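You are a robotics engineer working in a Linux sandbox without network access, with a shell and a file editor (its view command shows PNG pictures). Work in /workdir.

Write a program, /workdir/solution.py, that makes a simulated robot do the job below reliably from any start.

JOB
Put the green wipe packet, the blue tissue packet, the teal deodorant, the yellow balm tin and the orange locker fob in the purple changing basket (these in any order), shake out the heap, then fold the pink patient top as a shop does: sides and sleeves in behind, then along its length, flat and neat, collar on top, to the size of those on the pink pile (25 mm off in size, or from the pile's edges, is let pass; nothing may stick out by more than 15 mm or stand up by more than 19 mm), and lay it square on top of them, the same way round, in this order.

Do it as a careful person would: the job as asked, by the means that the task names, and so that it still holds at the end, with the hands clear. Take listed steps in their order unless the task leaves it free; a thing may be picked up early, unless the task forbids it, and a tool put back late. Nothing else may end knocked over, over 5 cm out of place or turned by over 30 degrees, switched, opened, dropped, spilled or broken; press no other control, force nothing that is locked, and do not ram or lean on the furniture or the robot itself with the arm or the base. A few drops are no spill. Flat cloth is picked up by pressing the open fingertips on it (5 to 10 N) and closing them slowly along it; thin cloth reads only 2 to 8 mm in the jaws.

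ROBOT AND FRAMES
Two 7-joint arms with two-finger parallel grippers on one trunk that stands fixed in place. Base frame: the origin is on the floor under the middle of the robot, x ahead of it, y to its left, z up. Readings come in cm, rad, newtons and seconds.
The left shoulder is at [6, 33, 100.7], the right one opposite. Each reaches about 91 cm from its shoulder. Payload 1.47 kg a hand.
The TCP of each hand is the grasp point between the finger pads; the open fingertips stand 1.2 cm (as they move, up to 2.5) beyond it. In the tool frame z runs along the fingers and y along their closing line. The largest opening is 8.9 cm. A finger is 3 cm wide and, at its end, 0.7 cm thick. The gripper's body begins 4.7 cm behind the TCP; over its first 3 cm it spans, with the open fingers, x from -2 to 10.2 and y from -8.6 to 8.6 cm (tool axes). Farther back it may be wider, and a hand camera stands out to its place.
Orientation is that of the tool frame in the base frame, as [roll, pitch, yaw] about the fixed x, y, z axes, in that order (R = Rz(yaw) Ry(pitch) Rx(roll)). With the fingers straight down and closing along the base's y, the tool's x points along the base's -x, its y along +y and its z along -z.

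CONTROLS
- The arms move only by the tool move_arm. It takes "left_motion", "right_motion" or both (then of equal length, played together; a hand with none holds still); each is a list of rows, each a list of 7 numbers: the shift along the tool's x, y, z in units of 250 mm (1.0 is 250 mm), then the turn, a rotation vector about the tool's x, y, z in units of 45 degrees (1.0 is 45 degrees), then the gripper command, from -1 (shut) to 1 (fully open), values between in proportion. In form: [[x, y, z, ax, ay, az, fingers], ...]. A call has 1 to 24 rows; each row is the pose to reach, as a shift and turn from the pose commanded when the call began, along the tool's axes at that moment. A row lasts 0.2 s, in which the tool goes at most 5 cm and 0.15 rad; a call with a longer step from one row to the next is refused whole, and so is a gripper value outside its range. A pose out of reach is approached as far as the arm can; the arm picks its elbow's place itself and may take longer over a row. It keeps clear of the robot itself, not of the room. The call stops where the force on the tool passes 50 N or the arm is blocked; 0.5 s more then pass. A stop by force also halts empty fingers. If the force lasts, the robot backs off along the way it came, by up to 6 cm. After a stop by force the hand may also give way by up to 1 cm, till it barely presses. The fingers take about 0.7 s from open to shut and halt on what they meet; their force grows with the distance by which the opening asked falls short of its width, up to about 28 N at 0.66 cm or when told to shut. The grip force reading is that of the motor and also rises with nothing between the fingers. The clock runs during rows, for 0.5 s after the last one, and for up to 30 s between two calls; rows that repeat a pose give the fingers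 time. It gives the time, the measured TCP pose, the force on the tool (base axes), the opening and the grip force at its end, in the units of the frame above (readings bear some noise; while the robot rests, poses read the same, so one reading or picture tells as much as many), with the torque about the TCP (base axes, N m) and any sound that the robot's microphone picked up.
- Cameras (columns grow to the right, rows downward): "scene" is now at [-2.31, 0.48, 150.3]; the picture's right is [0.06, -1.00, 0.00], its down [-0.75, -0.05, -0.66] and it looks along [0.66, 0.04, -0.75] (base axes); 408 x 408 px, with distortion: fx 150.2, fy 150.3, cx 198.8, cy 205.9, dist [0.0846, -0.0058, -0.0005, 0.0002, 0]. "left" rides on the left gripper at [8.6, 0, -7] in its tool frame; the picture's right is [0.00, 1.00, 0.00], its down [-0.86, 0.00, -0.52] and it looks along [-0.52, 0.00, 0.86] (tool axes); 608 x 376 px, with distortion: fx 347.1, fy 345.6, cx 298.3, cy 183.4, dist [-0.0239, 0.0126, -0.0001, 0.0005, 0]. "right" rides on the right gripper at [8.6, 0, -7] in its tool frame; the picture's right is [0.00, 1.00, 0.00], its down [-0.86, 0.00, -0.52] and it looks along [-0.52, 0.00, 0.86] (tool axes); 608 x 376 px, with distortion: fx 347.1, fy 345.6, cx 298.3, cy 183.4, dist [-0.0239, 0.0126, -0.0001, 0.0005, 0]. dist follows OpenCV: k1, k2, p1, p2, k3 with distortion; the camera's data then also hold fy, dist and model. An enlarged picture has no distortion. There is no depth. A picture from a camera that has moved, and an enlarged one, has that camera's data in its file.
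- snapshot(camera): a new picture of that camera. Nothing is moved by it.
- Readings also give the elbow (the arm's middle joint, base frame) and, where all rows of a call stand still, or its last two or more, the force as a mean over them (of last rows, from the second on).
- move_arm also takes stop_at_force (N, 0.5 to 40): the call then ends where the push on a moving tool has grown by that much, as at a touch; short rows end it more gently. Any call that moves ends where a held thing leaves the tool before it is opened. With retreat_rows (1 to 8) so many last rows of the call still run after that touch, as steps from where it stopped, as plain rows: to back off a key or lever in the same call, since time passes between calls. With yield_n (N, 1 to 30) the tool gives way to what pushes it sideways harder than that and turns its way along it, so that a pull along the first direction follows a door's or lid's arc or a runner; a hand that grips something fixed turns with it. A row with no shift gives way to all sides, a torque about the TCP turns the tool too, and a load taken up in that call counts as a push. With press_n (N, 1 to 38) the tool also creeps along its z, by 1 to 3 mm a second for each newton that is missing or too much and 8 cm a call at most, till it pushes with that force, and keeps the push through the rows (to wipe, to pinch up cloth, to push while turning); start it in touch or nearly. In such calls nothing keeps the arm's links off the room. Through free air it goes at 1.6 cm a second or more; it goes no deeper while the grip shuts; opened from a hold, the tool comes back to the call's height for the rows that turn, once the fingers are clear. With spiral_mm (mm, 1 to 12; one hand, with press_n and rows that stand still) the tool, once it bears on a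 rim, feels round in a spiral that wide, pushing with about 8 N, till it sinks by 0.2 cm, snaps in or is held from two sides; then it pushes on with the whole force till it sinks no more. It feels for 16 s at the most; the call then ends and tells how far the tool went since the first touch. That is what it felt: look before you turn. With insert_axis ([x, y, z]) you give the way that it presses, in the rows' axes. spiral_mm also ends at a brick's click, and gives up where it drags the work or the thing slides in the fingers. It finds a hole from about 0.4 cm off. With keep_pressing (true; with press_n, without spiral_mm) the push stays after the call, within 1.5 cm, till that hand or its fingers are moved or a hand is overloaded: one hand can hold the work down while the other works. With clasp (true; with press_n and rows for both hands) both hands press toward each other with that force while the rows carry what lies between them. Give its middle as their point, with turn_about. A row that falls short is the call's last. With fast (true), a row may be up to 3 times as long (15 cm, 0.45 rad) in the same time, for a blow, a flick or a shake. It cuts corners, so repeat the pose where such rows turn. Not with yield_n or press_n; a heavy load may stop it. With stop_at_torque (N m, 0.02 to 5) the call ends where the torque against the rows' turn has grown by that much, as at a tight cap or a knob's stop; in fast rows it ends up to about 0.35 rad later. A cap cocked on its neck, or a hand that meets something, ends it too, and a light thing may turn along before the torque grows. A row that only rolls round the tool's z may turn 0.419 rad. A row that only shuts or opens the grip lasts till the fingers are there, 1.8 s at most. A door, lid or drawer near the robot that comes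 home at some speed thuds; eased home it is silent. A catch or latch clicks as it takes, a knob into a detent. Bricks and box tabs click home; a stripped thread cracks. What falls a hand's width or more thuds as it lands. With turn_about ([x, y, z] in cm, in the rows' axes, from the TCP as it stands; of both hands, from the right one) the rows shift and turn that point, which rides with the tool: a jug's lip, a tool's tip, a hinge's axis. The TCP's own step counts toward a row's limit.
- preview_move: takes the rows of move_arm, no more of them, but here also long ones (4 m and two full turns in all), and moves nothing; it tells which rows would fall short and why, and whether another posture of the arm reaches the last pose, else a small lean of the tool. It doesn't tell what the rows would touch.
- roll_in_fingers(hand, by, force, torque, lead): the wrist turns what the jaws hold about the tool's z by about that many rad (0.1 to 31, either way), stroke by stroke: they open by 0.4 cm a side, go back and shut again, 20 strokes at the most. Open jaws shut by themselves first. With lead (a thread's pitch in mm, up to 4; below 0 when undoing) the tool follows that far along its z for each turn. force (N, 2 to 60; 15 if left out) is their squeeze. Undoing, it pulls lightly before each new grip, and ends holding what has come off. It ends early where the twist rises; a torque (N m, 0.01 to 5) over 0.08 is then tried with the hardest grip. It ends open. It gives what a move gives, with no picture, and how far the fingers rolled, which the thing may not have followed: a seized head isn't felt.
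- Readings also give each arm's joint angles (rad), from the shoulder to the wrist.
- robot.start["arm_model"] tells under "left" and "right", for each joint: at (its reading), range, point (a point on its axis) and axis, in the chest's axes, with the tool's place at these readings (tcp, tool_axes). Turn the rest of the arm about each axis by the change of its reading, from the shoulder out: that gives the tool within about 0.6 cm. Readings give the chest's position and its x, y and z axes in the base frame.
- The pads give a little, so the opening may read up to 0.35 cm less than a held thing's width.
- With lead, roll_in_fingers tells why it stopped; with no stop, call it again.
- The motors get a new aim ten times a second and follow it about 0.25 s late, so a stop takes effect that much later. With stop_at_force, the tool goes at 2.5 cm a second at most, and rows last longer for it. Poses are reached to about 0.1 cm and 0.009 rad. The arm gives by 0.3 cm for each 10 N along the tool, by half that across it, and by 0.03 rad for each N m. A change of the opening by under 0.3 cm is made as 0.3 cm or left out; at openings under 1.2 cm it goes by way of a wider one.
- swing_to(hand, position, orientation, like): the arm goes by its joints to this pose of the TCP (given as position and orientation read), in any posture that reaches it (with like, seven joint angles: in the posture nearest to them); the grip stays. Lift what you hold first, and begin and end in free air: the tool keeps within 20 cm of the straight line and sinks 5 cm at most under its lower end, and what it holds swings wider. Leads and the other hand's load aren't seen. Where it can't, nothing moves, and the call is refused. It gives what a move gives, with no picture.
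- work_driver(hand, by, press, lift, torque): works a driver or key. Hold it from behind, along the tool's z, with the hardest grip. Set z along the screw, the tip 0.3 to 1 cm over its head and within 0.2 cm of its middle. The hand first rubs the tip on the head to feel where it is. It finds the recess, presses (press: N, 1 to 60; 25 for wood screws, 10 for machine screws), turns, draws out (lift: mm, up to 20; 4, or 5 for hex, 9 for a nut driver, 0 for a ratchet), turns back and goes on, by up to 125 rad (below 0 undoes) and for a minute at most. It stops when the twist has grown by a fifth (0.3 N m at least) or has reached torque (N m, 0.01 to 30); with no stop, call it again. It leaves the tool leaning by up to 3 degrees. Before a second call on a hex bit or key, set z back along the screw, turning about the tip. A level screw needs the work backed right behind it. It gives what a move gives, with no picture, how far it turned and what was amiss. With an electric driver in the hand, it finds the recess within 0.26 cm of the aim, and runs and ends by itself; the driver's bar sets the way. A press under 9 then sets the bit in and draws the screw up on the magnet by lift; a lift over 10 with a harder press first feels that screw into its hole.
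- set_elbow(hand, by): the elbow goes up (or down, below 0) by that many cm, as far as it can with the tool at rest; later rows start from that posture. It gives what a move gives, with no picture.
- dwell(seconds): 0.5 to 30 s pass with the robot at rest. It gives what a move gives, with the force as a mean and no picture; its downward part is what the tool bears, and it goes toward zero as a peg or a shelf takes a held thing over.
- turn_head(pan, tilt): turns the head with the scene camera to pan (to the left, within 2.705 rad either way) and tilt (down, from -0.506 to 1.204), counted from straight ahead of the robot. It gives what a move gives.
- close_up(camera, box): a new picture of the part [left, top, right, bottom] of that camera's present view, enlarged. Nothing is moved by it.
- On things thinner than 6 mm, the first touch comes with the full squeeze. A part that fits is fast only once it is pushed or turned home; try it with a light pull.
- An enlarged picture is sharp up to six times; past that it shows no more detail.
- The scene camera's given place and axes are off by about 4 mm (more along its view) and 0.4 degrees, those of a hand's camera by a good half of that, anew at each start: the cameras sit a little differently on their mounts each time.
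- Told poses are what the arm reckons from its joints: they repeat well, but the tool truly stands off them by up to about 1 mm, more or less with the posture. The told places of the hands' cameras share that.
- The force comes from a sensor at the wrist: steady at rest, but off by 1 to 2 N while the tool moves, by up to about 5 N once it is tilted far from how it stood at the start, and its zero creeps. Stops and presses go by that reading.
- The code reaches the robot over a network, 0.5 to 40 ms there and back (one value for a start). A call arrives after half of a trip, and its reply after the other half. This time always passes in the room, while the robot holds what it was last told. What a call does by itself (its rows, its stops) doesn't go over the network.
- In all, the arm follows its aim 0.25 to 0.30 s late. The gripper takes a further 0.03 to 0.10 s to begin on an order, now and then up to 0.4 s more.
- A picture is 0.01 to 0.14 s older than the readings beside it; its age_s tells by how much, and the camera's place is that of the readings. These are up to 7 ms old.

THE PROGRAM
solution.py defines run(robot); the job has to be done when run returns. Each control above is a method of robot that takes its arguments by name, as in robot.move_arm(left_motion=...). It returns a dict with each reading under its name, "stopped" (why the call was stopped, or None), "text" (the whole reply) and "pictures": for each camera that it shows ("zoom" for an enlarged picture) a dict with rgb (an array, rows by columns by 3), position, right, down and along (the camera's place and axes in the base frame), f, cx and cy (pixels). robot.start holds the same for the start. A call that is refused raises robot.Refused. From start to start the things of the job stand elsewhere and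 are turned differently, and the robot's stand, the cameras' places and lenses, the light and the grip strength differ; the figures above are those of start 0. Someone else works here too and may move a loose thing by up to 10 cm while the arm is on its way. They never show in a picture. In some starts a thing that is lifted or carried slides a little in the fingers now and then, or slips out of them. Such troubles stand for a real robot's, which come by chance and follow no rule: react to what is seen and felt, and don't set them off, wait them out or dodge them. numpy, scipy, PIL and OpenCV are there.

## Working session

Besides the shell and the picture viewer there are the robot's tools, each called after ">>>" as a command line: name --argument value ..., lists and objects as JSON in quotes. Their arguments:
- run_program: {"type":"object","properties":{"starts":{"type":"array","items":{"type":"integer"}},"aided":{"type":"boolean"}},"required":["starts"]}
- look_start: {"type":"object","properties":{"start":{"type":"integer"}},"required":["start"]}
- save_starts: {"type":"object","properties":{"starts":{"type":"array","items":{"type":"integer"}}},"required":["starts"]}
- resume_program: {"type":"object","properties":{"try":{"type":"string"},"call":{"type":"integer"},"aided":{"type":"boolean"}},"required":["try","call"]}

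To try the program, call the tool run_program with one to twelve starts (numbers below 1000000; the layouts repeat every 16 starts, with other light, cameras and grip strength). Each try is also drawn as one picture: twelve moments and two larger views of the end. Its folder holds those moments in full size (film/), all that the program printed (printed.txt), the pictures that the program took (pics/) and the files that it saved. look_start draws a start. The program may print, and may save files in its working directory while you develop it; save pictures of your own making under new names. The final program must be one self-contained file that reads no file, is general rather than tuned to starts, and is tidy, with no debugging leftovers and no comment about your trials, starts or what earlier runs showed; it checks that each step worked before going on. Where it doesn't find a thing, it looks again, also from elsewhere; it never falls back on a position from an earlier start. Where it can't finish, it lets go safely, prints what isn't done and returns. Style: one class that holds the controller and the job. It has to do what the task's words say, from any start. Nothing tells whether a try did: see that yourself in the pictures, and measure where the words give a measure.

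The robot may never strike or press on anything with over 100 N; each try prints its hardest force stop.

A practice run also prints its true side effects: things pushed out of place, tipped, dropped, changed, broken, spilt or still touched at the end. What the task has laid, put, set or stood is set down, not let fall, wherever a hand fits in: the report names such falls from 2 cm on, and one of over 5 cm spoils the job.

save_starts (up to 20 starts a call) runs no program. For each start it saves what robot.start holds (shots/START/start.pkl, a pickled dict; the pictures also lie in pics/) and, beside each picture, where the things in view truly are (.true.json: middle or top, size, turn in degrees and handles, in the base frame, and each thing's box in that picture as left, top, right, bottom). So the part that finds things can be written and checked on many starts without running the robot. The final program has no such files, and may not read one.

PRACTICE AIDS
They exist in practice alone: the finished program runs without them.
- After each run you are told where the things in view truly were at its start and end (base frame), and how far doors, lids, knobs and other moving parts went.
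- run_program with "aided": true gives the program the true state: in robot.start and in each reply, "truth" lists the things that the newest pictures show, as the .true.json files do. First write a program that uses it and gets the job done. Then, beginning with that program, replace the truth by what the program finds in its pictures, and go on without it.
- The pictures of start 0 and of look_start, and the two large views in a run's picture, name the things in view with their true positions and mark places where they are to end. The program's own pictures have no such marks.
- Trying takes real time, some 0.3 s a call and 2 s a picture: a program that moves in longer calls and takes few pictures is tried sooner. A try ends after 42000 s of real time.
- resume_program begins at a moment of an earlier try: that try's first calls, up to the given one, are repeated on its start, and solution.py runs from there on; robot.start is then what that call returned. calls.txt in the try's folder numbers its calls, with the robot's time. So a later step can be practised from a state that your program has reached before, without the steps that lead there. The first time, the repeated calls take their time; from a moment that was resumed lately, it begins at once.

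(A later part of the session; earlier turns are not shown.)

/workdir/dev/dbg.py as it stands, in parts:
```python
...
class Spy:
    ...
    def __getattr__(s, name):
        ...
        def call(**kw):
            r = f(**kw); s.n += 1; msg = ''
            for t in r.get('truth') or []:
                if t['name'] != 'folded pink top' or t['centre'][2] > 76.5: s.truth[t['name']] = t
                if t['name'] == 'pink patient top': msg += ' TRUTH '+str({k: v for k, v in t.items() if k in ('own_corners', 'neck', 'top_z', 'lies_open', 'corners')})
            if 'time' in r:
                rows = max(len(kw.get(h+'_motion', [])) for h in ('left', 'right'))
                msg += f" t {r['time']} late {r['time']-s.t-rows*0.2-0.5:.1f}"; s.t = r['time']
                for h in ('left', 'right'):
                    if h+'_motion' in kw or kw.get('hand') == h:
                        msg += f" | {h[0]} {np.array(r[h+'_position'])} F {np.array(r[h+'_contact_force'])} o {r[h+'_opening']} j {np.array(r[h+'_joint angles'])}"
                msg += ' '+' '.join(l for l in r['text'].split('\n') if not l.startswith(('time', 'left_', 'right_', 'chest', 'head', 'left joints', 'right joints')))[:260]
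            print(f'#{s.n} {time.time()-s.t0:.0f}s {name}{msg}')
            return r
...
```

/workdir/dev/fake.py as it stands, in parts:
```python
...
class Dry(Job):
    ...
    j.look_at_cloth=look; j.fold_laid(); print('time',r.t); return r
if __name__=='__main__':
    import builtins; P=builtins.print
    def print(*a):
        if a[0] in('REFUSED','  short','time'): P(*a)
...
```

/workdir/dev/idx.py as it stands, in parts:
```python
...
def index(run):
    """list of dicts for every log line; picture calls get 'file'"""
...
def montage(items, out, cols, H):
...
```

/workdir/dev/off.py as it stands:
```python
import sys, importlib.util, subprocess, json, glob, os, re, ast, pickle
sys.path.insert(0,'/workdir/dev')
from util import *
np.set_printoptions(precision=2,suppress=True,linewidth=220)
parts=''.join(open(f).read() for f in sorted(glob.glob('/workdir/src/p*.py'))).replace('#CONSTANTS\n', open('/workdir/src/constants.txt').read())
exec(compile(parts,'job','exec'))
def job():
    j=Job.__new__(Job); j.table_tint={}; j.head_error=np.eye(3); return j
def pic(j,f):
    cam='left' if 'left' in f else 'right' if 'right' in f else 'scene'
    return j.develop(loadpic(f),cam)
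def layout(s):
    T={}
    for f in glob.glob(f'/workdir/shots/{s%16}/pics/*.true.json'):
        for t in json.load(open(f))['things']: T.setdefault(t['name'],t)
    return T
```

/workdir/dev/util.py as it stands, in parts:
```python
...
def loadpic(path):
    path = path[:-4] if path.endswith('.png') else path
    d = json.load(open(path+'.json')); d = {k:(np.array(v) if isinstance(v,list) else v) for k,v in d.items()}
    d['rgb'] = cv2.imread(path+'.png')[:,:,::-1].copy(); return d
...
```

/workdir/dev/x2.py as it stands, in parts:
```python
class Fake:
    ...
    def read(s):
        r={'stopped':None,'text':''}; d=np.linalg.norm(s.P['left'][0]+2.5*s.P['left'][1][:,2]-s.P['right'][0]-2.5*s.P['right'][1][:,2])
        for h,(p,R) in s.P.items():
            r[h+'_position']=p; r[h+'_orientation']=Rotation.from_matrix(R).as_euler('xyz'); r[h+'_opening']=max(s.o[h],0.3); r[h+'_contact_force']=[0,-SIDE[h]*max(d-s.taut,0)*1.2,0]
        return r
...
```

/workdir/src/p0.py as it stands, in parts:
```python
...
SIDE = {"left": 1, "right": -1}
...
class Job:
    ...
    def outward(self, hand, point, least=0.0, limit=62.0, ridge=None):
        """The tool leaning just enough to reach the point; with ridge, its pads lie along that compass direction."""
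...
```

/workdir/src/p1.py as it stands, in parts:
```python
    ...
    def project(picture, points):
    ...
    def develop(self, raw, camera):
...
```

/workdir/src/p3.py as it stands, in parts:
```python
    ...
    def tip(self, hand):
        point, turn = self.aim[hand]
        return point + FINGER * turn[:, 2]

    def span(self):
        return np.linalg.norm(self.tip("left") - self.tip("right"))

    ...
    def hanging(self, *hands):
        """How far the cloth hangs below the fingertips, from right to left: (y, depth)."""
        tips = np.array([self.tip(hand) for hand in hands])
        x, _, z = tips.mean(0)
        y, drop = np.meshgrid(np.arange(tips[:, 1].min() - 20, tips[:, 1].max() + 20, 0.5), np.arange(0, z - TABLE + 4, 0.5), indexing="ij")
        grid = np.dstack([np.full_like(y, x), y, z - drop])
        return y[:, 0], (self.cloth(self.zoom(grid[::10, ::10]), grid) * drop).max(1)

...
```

View /tmp/a.png

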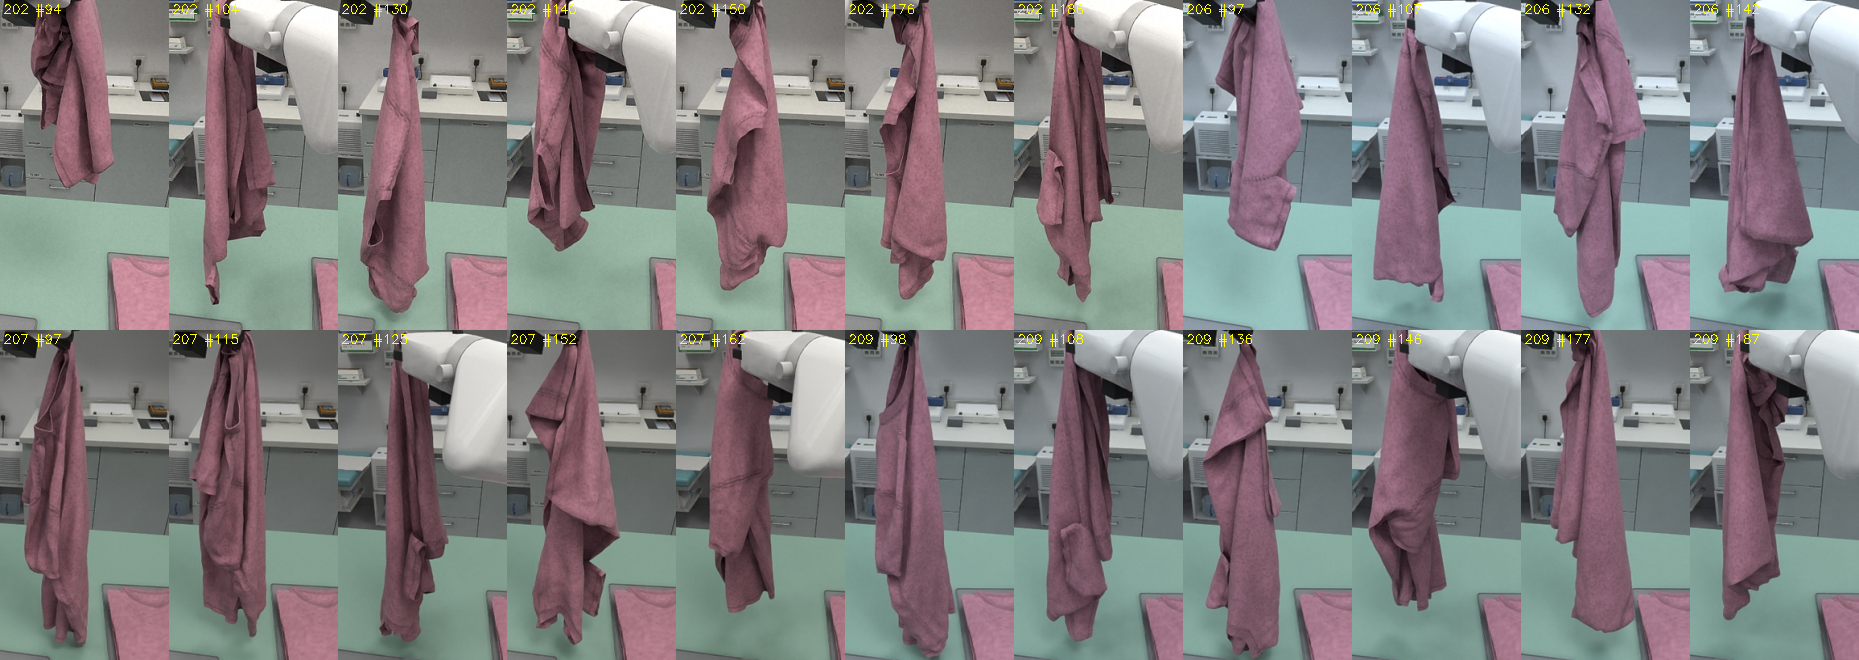

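```bash
cd /workdir/dev; python3 - <<'EOF'
from idx import *
np.set_printoptions(precision=1,suppress=True,linewidth=200)
items=[]; lates=[]
for s in range(201,212):
    idx=index(f'../runs/016_start{s}')
    for k,d in enumerate(idx):
        l=d['line']
        if l.startswith('laid out'):
            f=idx[k-3]; pre=idx[k-4]
            J=re.findall(r'j \[(.*?)\]',pre['line'])
            print(s,f['n'],'late',re.search(r'late (\S+)',f['line'])[1],'neck',f['truth']['neck'],'->',idx[k-1]['truth']['neck'],idx[k-1]['truth']['lies_open'],J, f['line'].split(']')[-1][:90])
            items.append((idx[k-1]['file'],f"{s} #{f['n']}"))
        if l.startswith('pinch') and float(l.split()[-1])<5:
            p=idx[k-2]; a=idx[k-3]; h=l.split()[1][0]
            lates.append((float(re.search(r'late (\S+)',p['line'])[1]), a[h+'F'][2], a[h][2], p[h][2], float(l.split()[-1])))
lates=np.array(lates); o=np.argsort(lates[:,0]); print(len(lates)); print(lates[o][::6].T)
montage(items,'/tmp/a.png',6,280)
EOF
grep -h 'lies_open' ../runs/012_start10[02]/log.txt | grep -o "lies_open': [0-9.]*" | sort -k2 -n | tail -2
```

```text
203 240 late 4.1 neck [84.1, 7.6, 74.1] -> [84.1, 7.6, 74.2] 0.45 ['-1.1 -0.4  0.8  1.6  0.8  0.7 -0.5', '-0.2 -0.   0.7  1.4  0.   0.5 -0. ']  
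203 244 late 4.4 neck [84.1, 4.1, 74.1] -> [83.9, 4.1, 74.1] 0.45 ['-2.1  0.4  2.3  1.6 -0.7  0.6  0.4', '-0.2 -0.   0.7  1.4  0.   0.5 -0. ']  
203 248 late 3.6 neck [80.4, 4.6, 74.2] -> [77.7, 4.9, 74.2] 0.4 ['-2.   0.4  2.3  1.6 -0.8  0.7  0.5', '-0.2 -0.   0.6  1.4  0.   0.5 -0. ']  
204 138 late 0.7 neck [112.0, 21.9, 74.2] -> [106.4, 18.6, 74.2] 0.64 ['-1.4 -0.6  0.9  1.6  1.1  0.8 -0.6', ' 0.1 -0.   0.4  1.4  0.   0.5 -0. ']  
210 131 late 4.4 neck [93.6, 42.2, 75.0] -> [83.2, 38.1, 75.7] 0.42 ['-1.1 -0.4  0.8  1.6  0.7  0.6 -0.4', ' 0.  -0.1  0.4  1.5  0.   0.5 -0. ']  
210 135 late 2.2 neck [88.5, 45.2, 74.2] -> [80.3, 42.5, 75.3] 0.63 ['-1.2 -0.4  0.8  1.6  0.7  0.6 -0.4', '-0.1 -0.1  0.5  1.5  0.   0.5 -0. ']  
210 139 late 4.2 neck [91.7, 42.8, 74.2] -> [82.8, 38.2, 74.5] 0.45 ['-1.2 -0.4  0.8  1.6  0.8  0.6 -0.5', '-0.3 -0.1  0.7  1.5  0.1  0.5 -0. ']  
211 140 late 3.1 neck [80.0, 8.9, 74.2] -> [79.2, 8.6, 74.2] 0.44 ['-1.  -0.4  0.7  1.7  0.6  0.6 -0.4', ' 0.2  0.   0.4  1.4 -0.1  0.5  0.1']  
211 144 late 4.1 neck [85.1, 6.7, 74.2] -> [84.8, 6.6, 74.2] 0.45 ['-2.2  0.4  2.3  1.6 -0.7  0.6  0.4', ' 0.1  0.   0.4  1.4 -0.1  0.5  0.1']  
211 148 late 2.9 neck [82.8, 6.6, 74.1] -> [82.8, 6.5, 74.1] 0.44 ['-1.  -0.3  0.7  1.7  0.6  0.6 -0.4', ' 0.   0.   0.5  1.4 -0.1  0.5  0.1']  
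211 215 late 0.6 neck [107.7, 20.3, 74.2] -> [106.9, 18.8, 74.2] 0.61 ['-1.5 -0.6  0.9  1.6  1.1  0.8 -0.6', '-0.1  0.1  0.7  1.4 -0.1  0.5  0.1']  
111
[[-2.   0.5  1.1  1.5  1.7  2.   5.   5.2  5.3  5.6  5.9  6.2  6.3  6.3  6.3  6.4  6.5  6.7  8.5]
 [ 0.9  1.2  3.9 -0.1  6.   7.4  0.8 -0.3  0.   0.1  1.3  3.4  0.7  3.3 -0.1  0.2 -0.2  0.3  0.7]
 [76.8 76.8 77.6 77.3 76.9 77.7 77.  76.8 76.8 77.  77.  77.5 76.7 77.6 77.  77.4 77.6 77.2 76.8]
 [76.5 77.1 77.8 76.9 77.2 78.2 76.8 76.9 76.9 77.  77.  77.2 76.8 77.2 77.  76.9 76.9 76.9 77.1]
 [ 2.6  1.   1.2  0.7  0.7  1.   0.5  0.6  0.4  0.7  0.6  0.3  0.4  0.4  0.6  0.7  0.4  0.7  0.4]]
lies_open': 0.73
lies_open': 0.73
```

View /tmp/a.png

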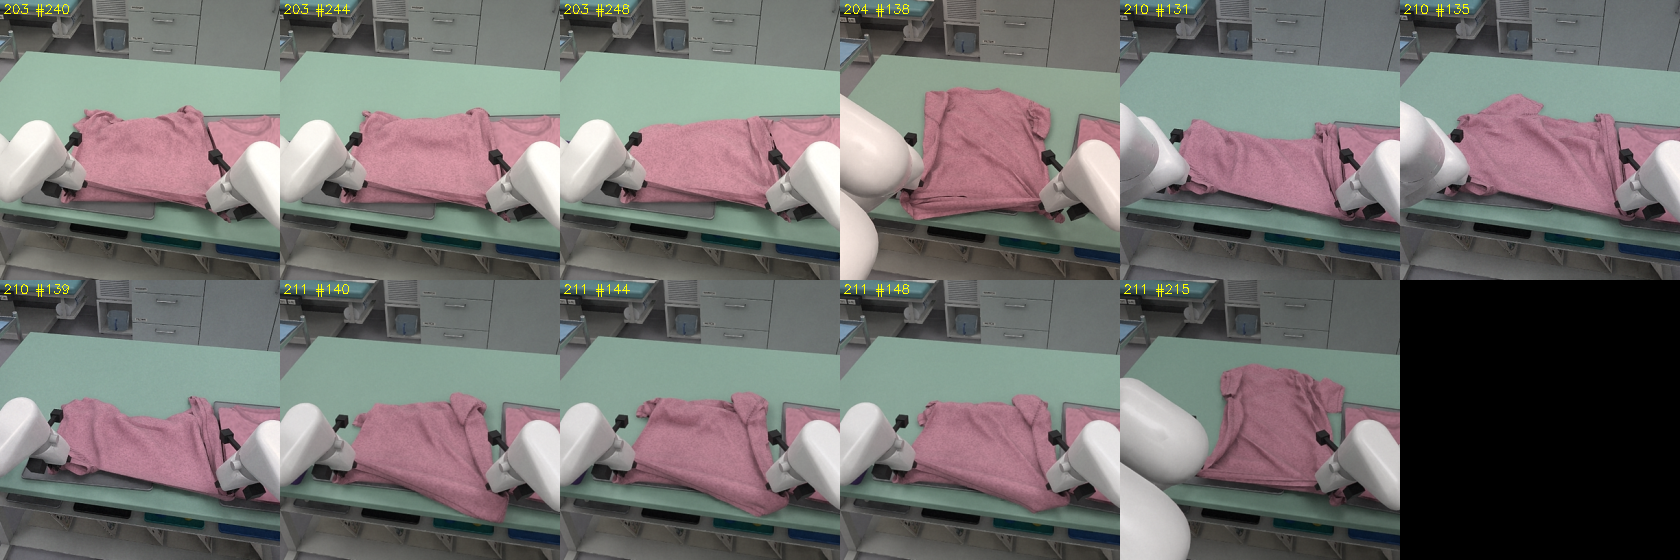

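```bash
cd /workdir/dev; cat > tips.py <<'EOF'
exec(open('off.py').read())
from idx import *
items=[]; os.makedirs('/tmp/t',exist_ok=True)
for s in map(int,sys.argv[3:]):
    idx=index(f'../runs/{sys.argv[1]}_start{s}'); last=None; stage=''; ln=''
    for d in idx:
        l=d['line']
        if 'file' in d: last=d
        if l.startswith('=='): stage=l.split()[1]
        if l.startswith('outline'): ln=l.split()[1]
        if l.startswith('tip') and stage==sys.argv[2]:
            v=[np.array(x.split(),float) for x in re.findall(r'\[(.*?)\]',l)]
            raw=loadpic(last['file']); j=job(); j.table_tint['scene']=0; p=j.develop(raw,'scene')
            im=cv2.imread(last['file']); P=lambda a: tuple(j.project(p,np.array(a,float)).astype(int).tolist())
            cv2.circle(im,P([*v[2],74.5]),5,(0,255,255),1); cv2.drawMarker(im,P([*v[0],74.5]),(255,255,255),0,8)
            for k,c in enumerate(last.get('truth',{}).get('own_corners',[])): cv2.putText(im,'HHSS'[k],P(c),0,0.5,(255,0,0),2)
            f=f'/tmp/t/{s}_{last["n"]}.png'; cv2.imwrite(f,im[20:330,40:370]); items.append((f,f'{s} #{last["n"]} span {ln}'))
montage(items[:24],'/tmp/a.png',6,280)
EOF
python3 tips.py 016 take_next_corner 202 206 207 209 211 203 210
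```

```text
(no output)
```

View /tmp/a.png

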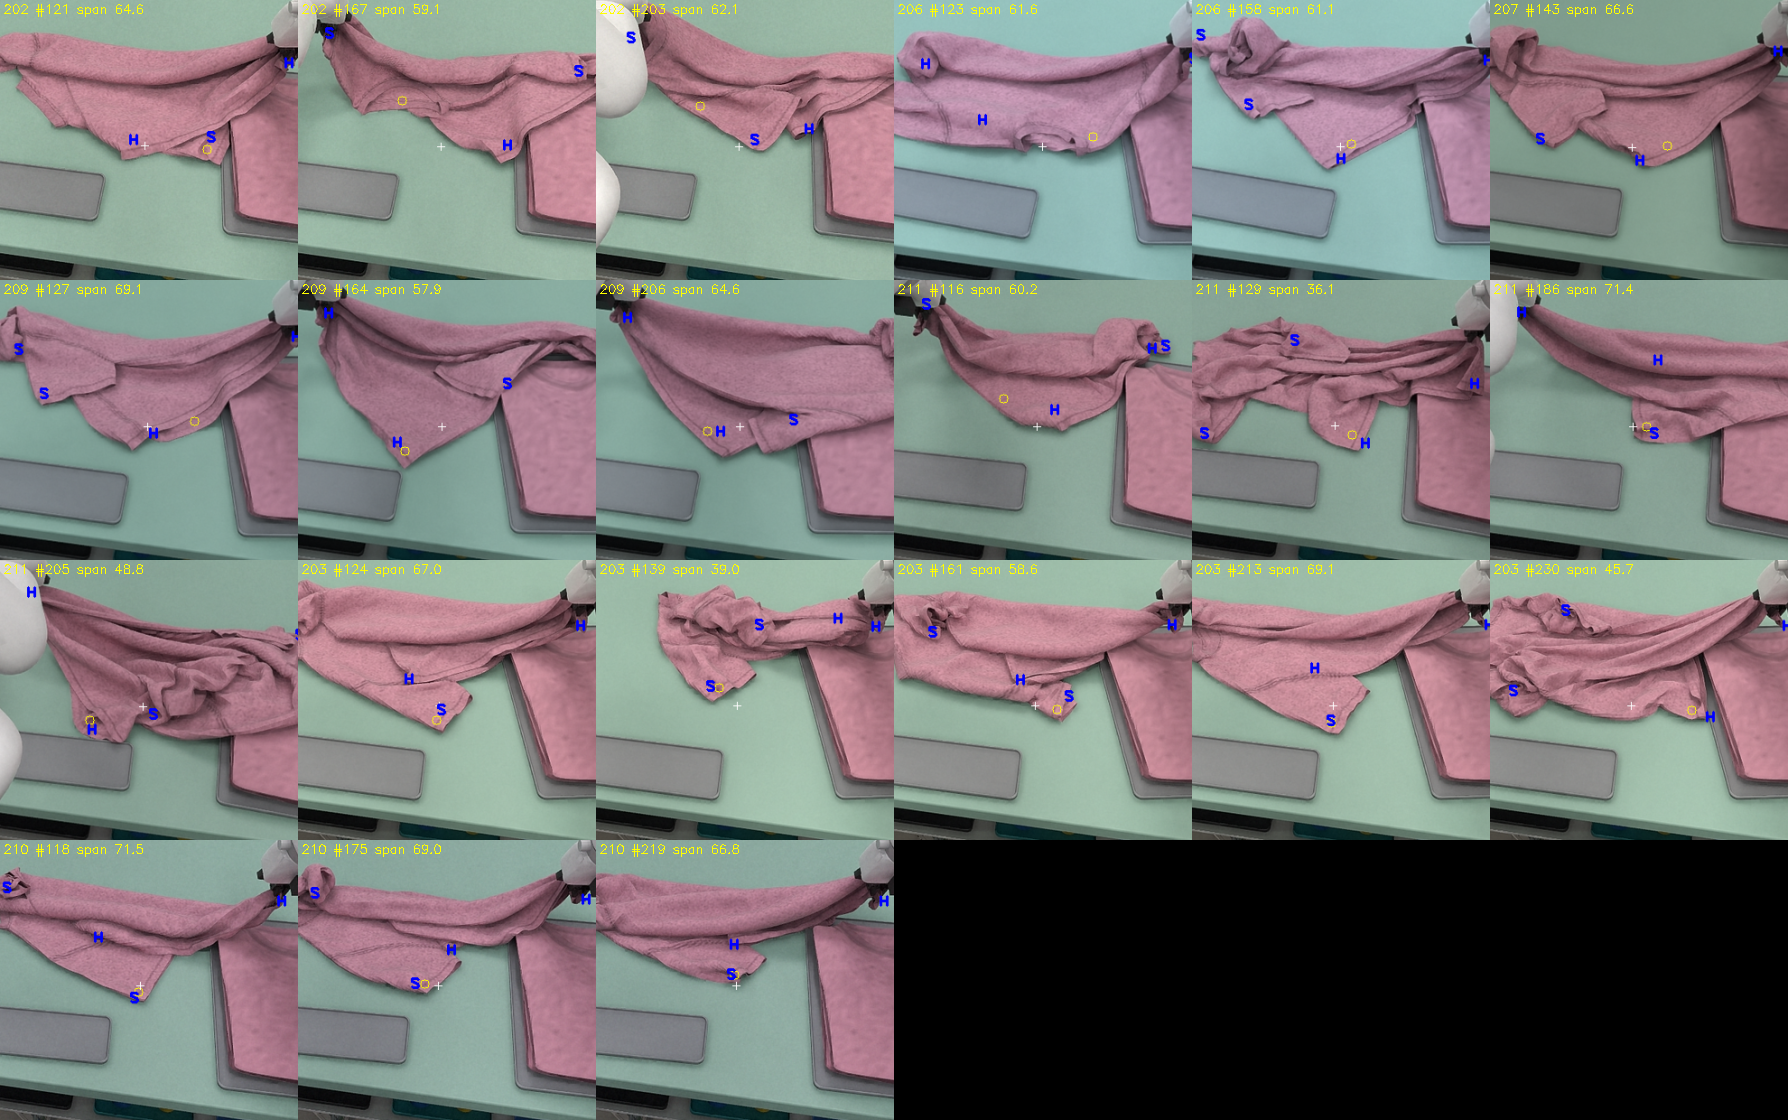

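```bash
cd /workdir/dev; cat kin.py | head -40; cat fake.py; python3 - <<'EOF'
import pickle, numpy as np
s=pickle.load(open('../shots/0/start.pkl','rb'))
for h in ('left','right'):
    m=s['arm_model'][h]; J=m['joints'] if 'joints' in m else m
    print(h,[j['range'] for j in J])
EOF
cat > cls.py <<'EOF'
exec(open('off.py').read())
from idx import *
def holds(run, starts):
  for s in starts:
    idx=index(f'../runs/{run}_start{s}'); j=job(); pos={}; last=None
    pic(j,f'../runs/{run}_start{s}/pics/005_scene.png')
    for d in idx:
        l=d['line']
        for h in 'lr':
            if h in d: pos[h]=d[h]
        if 'file' in d: last=d
        if 'STATE' in l:
            st=eval(l.split('STATE')[1]); j.pile=(np.array(st['pile'][0]),st['pile'][1]); j.head_error=Rotation.from_rotvec(st['head']).as_matrix(); stage=l.split()[1]
        if l.startswith('outline') and stage=='hold_up':
            j.aim={H:(pos[H[0]],j.outward(H,pos[H[0]],least=30)) for H in SIDE}
            p=pic(j,last['file']); j.zoom=lambda pts:p
            yield s,last['n'],j
if __name__=='__main__':
  for s,n,j in holds('016',range(201,212)):
    ys,d=j.hanging(*SIDE); mid=(j.tip('left')[1]+j.tip('right')[1])/2
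    w=lambda k:(d>d.max()-k).sum()*0.5
    inner=abs(ys-mid)<j.span()/2-2; yi,di=ys[inner],d[inner]; st=(di[8:]-di[:-8])*np.sign(mid-yi[4:-4]); k=st.argmax()
    print(s,n,f'span {j.span():.0f} max {d.max():.0f} at {ys[d>d.max()-1].mean()-mid:+.0f} w9 {w(9):.0f} w25 {w(25):.0f} r {w(9)/w(25):.2f} deep {ys[d>d.max()-10].mean()-mid:+.0f} step {st[k]:.0f} at {yi[k+4]-mid:+.0f}')
EOF
python3 cls.py
```

```text
import numpy as np, pickle
from scipy.spatial.transform import Rotation as Rot
S=pickle.load(open('/workdir/shots/0/start.pkl','rb'))
class Arm:
    def __init__(s,h):
        m=S['arm_model'][h]; s.at=np.array(m['at']); s.rng=np.array(m['range']); s.P=np.array(m['point'])+[0,0,100.7]; s.A=np.array(m['axis']); s.A/=np.linalg.norm(s.A,axis=1)[:,None]
        s.t=np.array(m['tcp'])+[0,0,100.7]; s.R=np.array(m['tool_axes']).T
    def fk(s,q):
        R=np.eye(3); t=np.zeros(3); P=[];A=[]
        for i in range(7):
            P.append(R@s.P[i]+t); A.append(R@s.A[i])
            Ri=Rot.from_rotvec(s.A[i]*(q[i]-s.at[i])).as_matrix()
            t=t+R@(s.P[i]-Ri@s.P[i]); R=R@Ri
        return R@s.t+t, R@s.R, np.array(P), np.array(A)
    def ik(s,p,R,q,it=150):
        q=np.array(q,float)
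        for _ in range(it):
            t,Rt,P,A=s.fk(q); e=np.r_[p-t, 25*Rot.from_matrix(R@Rt.T).as_rotvec()]
            if np.linalg.norm(e)<0.02: break
            J=np.vstack([np.cross(A,t-P).T,25*A.T]); d=J.T@np.linalg.solve(J@J.T+2*np.eye(6),e)
            q=np.clip(q+d*min(1,0.3/np.abs(d).max()),s.rng[:,0],s.rng[:,1])
        return q,np.linalg.norm(e)
def tool(az,lean,spin=0):
    # leaning outward along azimuth az, camera on the upper side
    R0=np.diag([1.0,-1.0,-1.0])
    return (Rot.from_euler('z',az)*Rot.from_euler('y',-lean)).as_matrix()@R0@Rot.from_euler('z',spin).as_matrix()
if __name__=='__main__':
    a=Arm('right')
    for z in (75,80,100,120,140,160):
        out=[]
        for lean in (0,15,30,45,60,75,90,110,130):
            q=np.array([0,0.2,0,1.2,0,1.0,0]); best=None
            for r in np.arange(40,95,0.5):
                q2,e=a.ik(np.array([6+r,-33,z]),tool(0,np.radians(lean)),q)
                if e<0.1: best=r; q=q2
            out.append(best)
        print(z,out)
# dry run of the cloth stages against a robot that only keeps poses; checks row limits and reach
exec(open('/workdir/dev/off.py').read())
from kin import Arm
class Fake:
    class Refused(Exception): pass
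    def __init__(s):
        s.P={'left':(np.array([42,58,108.]),Job.tool(35,20)),'right':(np.array([42,-52,108.]),Job.tool(-28,20))}; s.o={'left':8.9,'right':8.9}; s.taut=60; s.t=0; s.keys=[]
        s.arm={h:Arm(h) for h in s.P}; s.q={h:s.arm[h].ik(*s.P[h],ELBOW_UP,500)[0] for h in s.P}; s.start=s.read()
    def read(s):
        r={'stopped':None,'text':''}; d=np.linalg.norm(s.P['left'][0]+2.5*s.P['left'][1][:,2]-s.P['right'][0]-2.5*s.P['right'][1][:,2])
        for h,(p,R) in s.P.items():
            r[h+'_position']=p; r[h+'_orientation']=Rotation.from_matrix(R).as_euler('xyz'); r[h+'_opening']=max(s.o[h],0.3); r[h+'_contact_force']=[0,-SIDE[h]*max(d-s.taut,0)*1.2,0]
        return r
    def move_arm(s,fast=False,**kw):
        import inspect; who=[f.function for f in inspect.stack()[1:6] if f.function not in('play','go','<module>')][:2]
        for h in s.P:
            rows=kw.get(h+'_motion')
            if rows is None: continue
            assert len(rows)<=24; p0,R0=s.P[h]; worst=0
            for row in rows:
                p=p0+R0@np.array(row[:3])*25; R=R0@Rotation.from_rotvec(np.array(row[3:6])*np.pi/4).as_matrix(); k=3 if fast else 1
                a,b=np.linalg.norm(p-s.P[h][0]),Rotation.from_matrix(s.P[h][1].T@R).magnitude()
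                if a>5*k or b>0.15*k: print('REFUSED',who,h,a,b)
                s.P[h]=(p,R); s.o[h]=(row[6]+1)/2*8.9
                s.q[h],e=s.arm[h].ik(p,R,s.q[h],60)
                if e>worst: worst,wp,wq=e,p,s.q[h]
            if worst>0.3: print('  short',who,h,round(worst,1),wp,wq)
            n=len(rows)
        s.t+=n*0.2+0.5; s.keys.append((who,dict(s.P))); return s.read()
class Dry(Job):
    face=True
    def zoom(s,p): np.reshape(p,(-1,3)); return None
    def snapshot(s,c): return None
    def cloth(s,picture,grid):
        x,y,z=np.moveaxis(grid,2,0)
        if np.ptp(z)>1: return z>z.max()-s.depth
        (a,b),(c,d)=s.box; return (x>a)&(x<b)&(y>c)&(y<d)
    def find_collar(s,picture,grid,heading=0): return np.array([72,s.tip('right')[1]+13.6]),heading,0.9 if s.face else 0.3
def dry(pile,face,quiet=False):
    r=Fake(); j=Dry(r); j.pile=(np.array(pile[:2]),np.radians(pile[2])); j.face=face; e=j.tray_edge(60)
    j.box=((68,90),(e+8,e+25)); j.depth=68; j.take_diagonal(); r.taut=68; j.depth=30
    for prof in ([0,14,18,24,25,28,34,35,36,36,37,38,38,38,40,28,18,14,10,5,0],)*2:
        r.taut=68; j.hold_up(58); j.take_next_corner(np.array(prof)[::1 if j.face else -1].astype(float)); 
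    r.taut=44; j.hold_up(36); j.box=((52,110),(e-4,e+44)); j.lay_out(); r.keys=[]
    r.taut=53; old=j.look_at_cloth
    def look(hand,spot,height=102):
        import inspect; who=inspect.stack()[1].function
        j.box={'take_side':((52,110),(e-4,e+44)) if hand=='right' else ((40,80),(e-4,e+54)),'turn_over':((40,90),(e-10,j.tray_edge(70)+46.5)),'take_crease':((53.8,81),(e,max(j.tray_edge(56),j.tray_edge(76))+40.7))}[who]
        return old(hand,spot,height)
    j.look_at_cloth=look; j.fold_laid(); print('time',r.t); return r
if __name__=='__main__':
    import builtins; P=builtins.print
    def print(*a):
        if a[0] in('REFUSED','  short','time'): P(*a)
    for pile,face in (((72,-30,-3),False),((74,-18,9),True),((74,-29,-10),True),((75,-23,12),False)):
        P(pile,face); dry(pile,face)
201 128 span 69 max 38 at +12 w9 34 w25 50 r 0.67 deep -1 step 23 at +17
201 143 span 40 max 60 at -2 w9 16 w25 32 r 0.51 deep -6 step 28 at +15
201 173 span 72 max 40 at +11 w9 34 w25 58 r 0.59 deep -1 step 18 at +17
201 189 span 42 max 64 at -7 w9 12 w25 38 r 0.32 deep -7 step 38 at +15
202 116 span 64 max 32 at -7 w9 42 w25 60 r 0.70 deep -4 step 22 at -28
202 161 span 59 max 29 at -7 w9 22 w25 62 r 0.36 deep -7 step 6 at -25
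202 197 span 62 max 26 at -5 w9 28 w25 62 r 0.45 deep -2 step 8 at +26
202 211 span 33 max 58 at -12 w9 28 w25 34 r 0.84 deep -1 step 2 at +3
203 119 span 67 max 39 at -16 w9 36 w25 52 r 0.68 deep -1 step 22 at -20
203 133 span 39 max 60 at +2 w9 20 w25 36 r 0.55 deep +5 step 26 at -15
203 156 span 59 max 37 at -2 w9 38 w25 52 r 0.72 deep +1 step 26 at -19
203 169 span 37 max 47 at +1 w9 20 w25 26 r 0.77 deep +6 step 20 at -8
203 208 span 69 max 34 at -8 w9 38 w25 58 r 0.67 deep +1 step 23 at -20
203 225 span 46 max 56 at +5 w9 22 w25 50 r 0.44 deep +10 step 10 at -0
203 238 span 36 max 62 at +25 w9 44 w25 46 r 0.98 deep +4 step 4 at -4
204 108 span 64 max 45 at +16 w9 44 w25 46 r 0.96 deep -2 step 40 at -25
204 122 span 39 max 56 at -6 w9 10 w25 40 r 0.24 deep -4 step 28 at -14
204 136 span 37 max 58 at +1 w9 42 w25 42 r 1.00 deep -0 step 2 at -14
204 251 span 63 max 28 at +18 w9 26 w25 63 r 0.40 deep +12 step 10 at +27
205 110 span 69 max 40 at -13 w9 34 w25 52 r 0.66 deep -1 step 20 at -19
205 125 span 42 max 62 at +2 w9 19 w25 36 r 0.52 deep +3 step 26 at -17
206 118 span 61 max 34 at +23 w9 45 w25 57 r 0.79 deep +6 step 7 at -19
206 153 span 61 max 36 at -7 w9 20 w25 59 r 0.34 deep -2 step 6 at -22
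206 166 span 35 max 62 at -2 w9 28 w25 44 r 0.65 deep +6 step 6 at -5
207 138 span 66 max 32 at -2 w9 34 w25 64 r 0.53 deep -2 step 6 at -29
207 173 span 57 max 34 at +14 w9 26 w25 57 r 0.46 deep +11 step 10 at -24
208 109 span 67 max 32 at -5 w9 36 w25 58 r 0.62 deep -5 step 18 at -26
208 130 span 45 max 64 at +11 w9 17 w25 50 r 0.34 deep +14 step 18 at -18
208 143 span 37 max 57 at +6 w9 35 w25 41 r 0.85 deep +7 step 46 at -14
208 160 span 47 max 64 at +10 w9 22 w25 50 r 0.44 deep +12 step 38 at -17
208 198 span 70 max 42 at -12 w9 34 w25 50 r 0.66 deep +2 step 22 at -16
208 215 span 46 max 59 at +3 w9 18 w25 42 r 0.42 deep +5 step 13 at -4
208 240 span 64 max 40 at -9 w9 34 w25 50 r 0.68 deep +2 step 24 at -16
208 256 span 44 max 54 at -5 w9 24 w25 38 r 0.65 deep +3 step 30 at -13
209 122 span 69 max 31 at -8 w9 24 w25 67 r 0.35 deep -4 step 6 at +14
209 158 span 58 max 35 at +19 w9 26 w25 60 r 0.43 deep +10 step 10 at +23
209 172 span 36 max 52 at -1 w9 23 w25 26 r 0.90 deep -2 step 36 at -14
209 200 span 64 max 34 at +0 w9 37 w25 62 r 0.59 deep -1 step 8 at +24
209 214 span 35 max 60 at -0 w9 24 w25 27 r 0.91 deep -6 step 31 at +9
210 113 span 71 max 46 at -15 w9 30 w25 49 r 0.61 deep -1 step 26 at -19
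210 129 span 43 max 68 at +10 w9 10 w25 47 r 0.22 deep +10 step 16 at +15
210 170 span 69 max 40 at -5 w9 30 w25 52 r 0.56 deep +2 step 18 at -12
210 186 span 44 max 60 at +3 w9 19 w25 34 r 0.56 deep +5 step 16 at -8
210 214 span 66 max 42 at -12 w9 32 w25 48 r 0.68 deep -1 step 20 at -17
210 229 span 42 max 57 at +1 w9 20 w25 36 r 0.57 deep +5 step 22 at -17
211 111 span 61 max 29 at -1 w9 22 w25 54 r 0.42 deep -3 step 6 at +10
211 124 span 35 max 62 at +7 w9 10 w25 36 r 0.27 deep +8 step 24 at +11
211 138 span 39 max 56 at +1 w9 42 w25 42 r 1.00 deep -1 step 2 at +13
211 180 span 71 max 45 at +13 w9 34 w25 48 r 0.71 deep -0 step 24 at +17
211 199 span 50 max 58 at -8 w9 22 w25 57 r 0.38 deep -9 step 8 at -21
211 213 span 35 max 60 at -13 w9 32 w25 37 r 0.85 deep -4 step 4 at +7
211 264 span 53 max 36 at +17 w9 26 w25 42 r 0.64 deep +10 step 12 at +22Traceback (most recent call last):
  File "<stdin>", line 5, in <module>
TypeError: string indices must be integers, not 'str'
```

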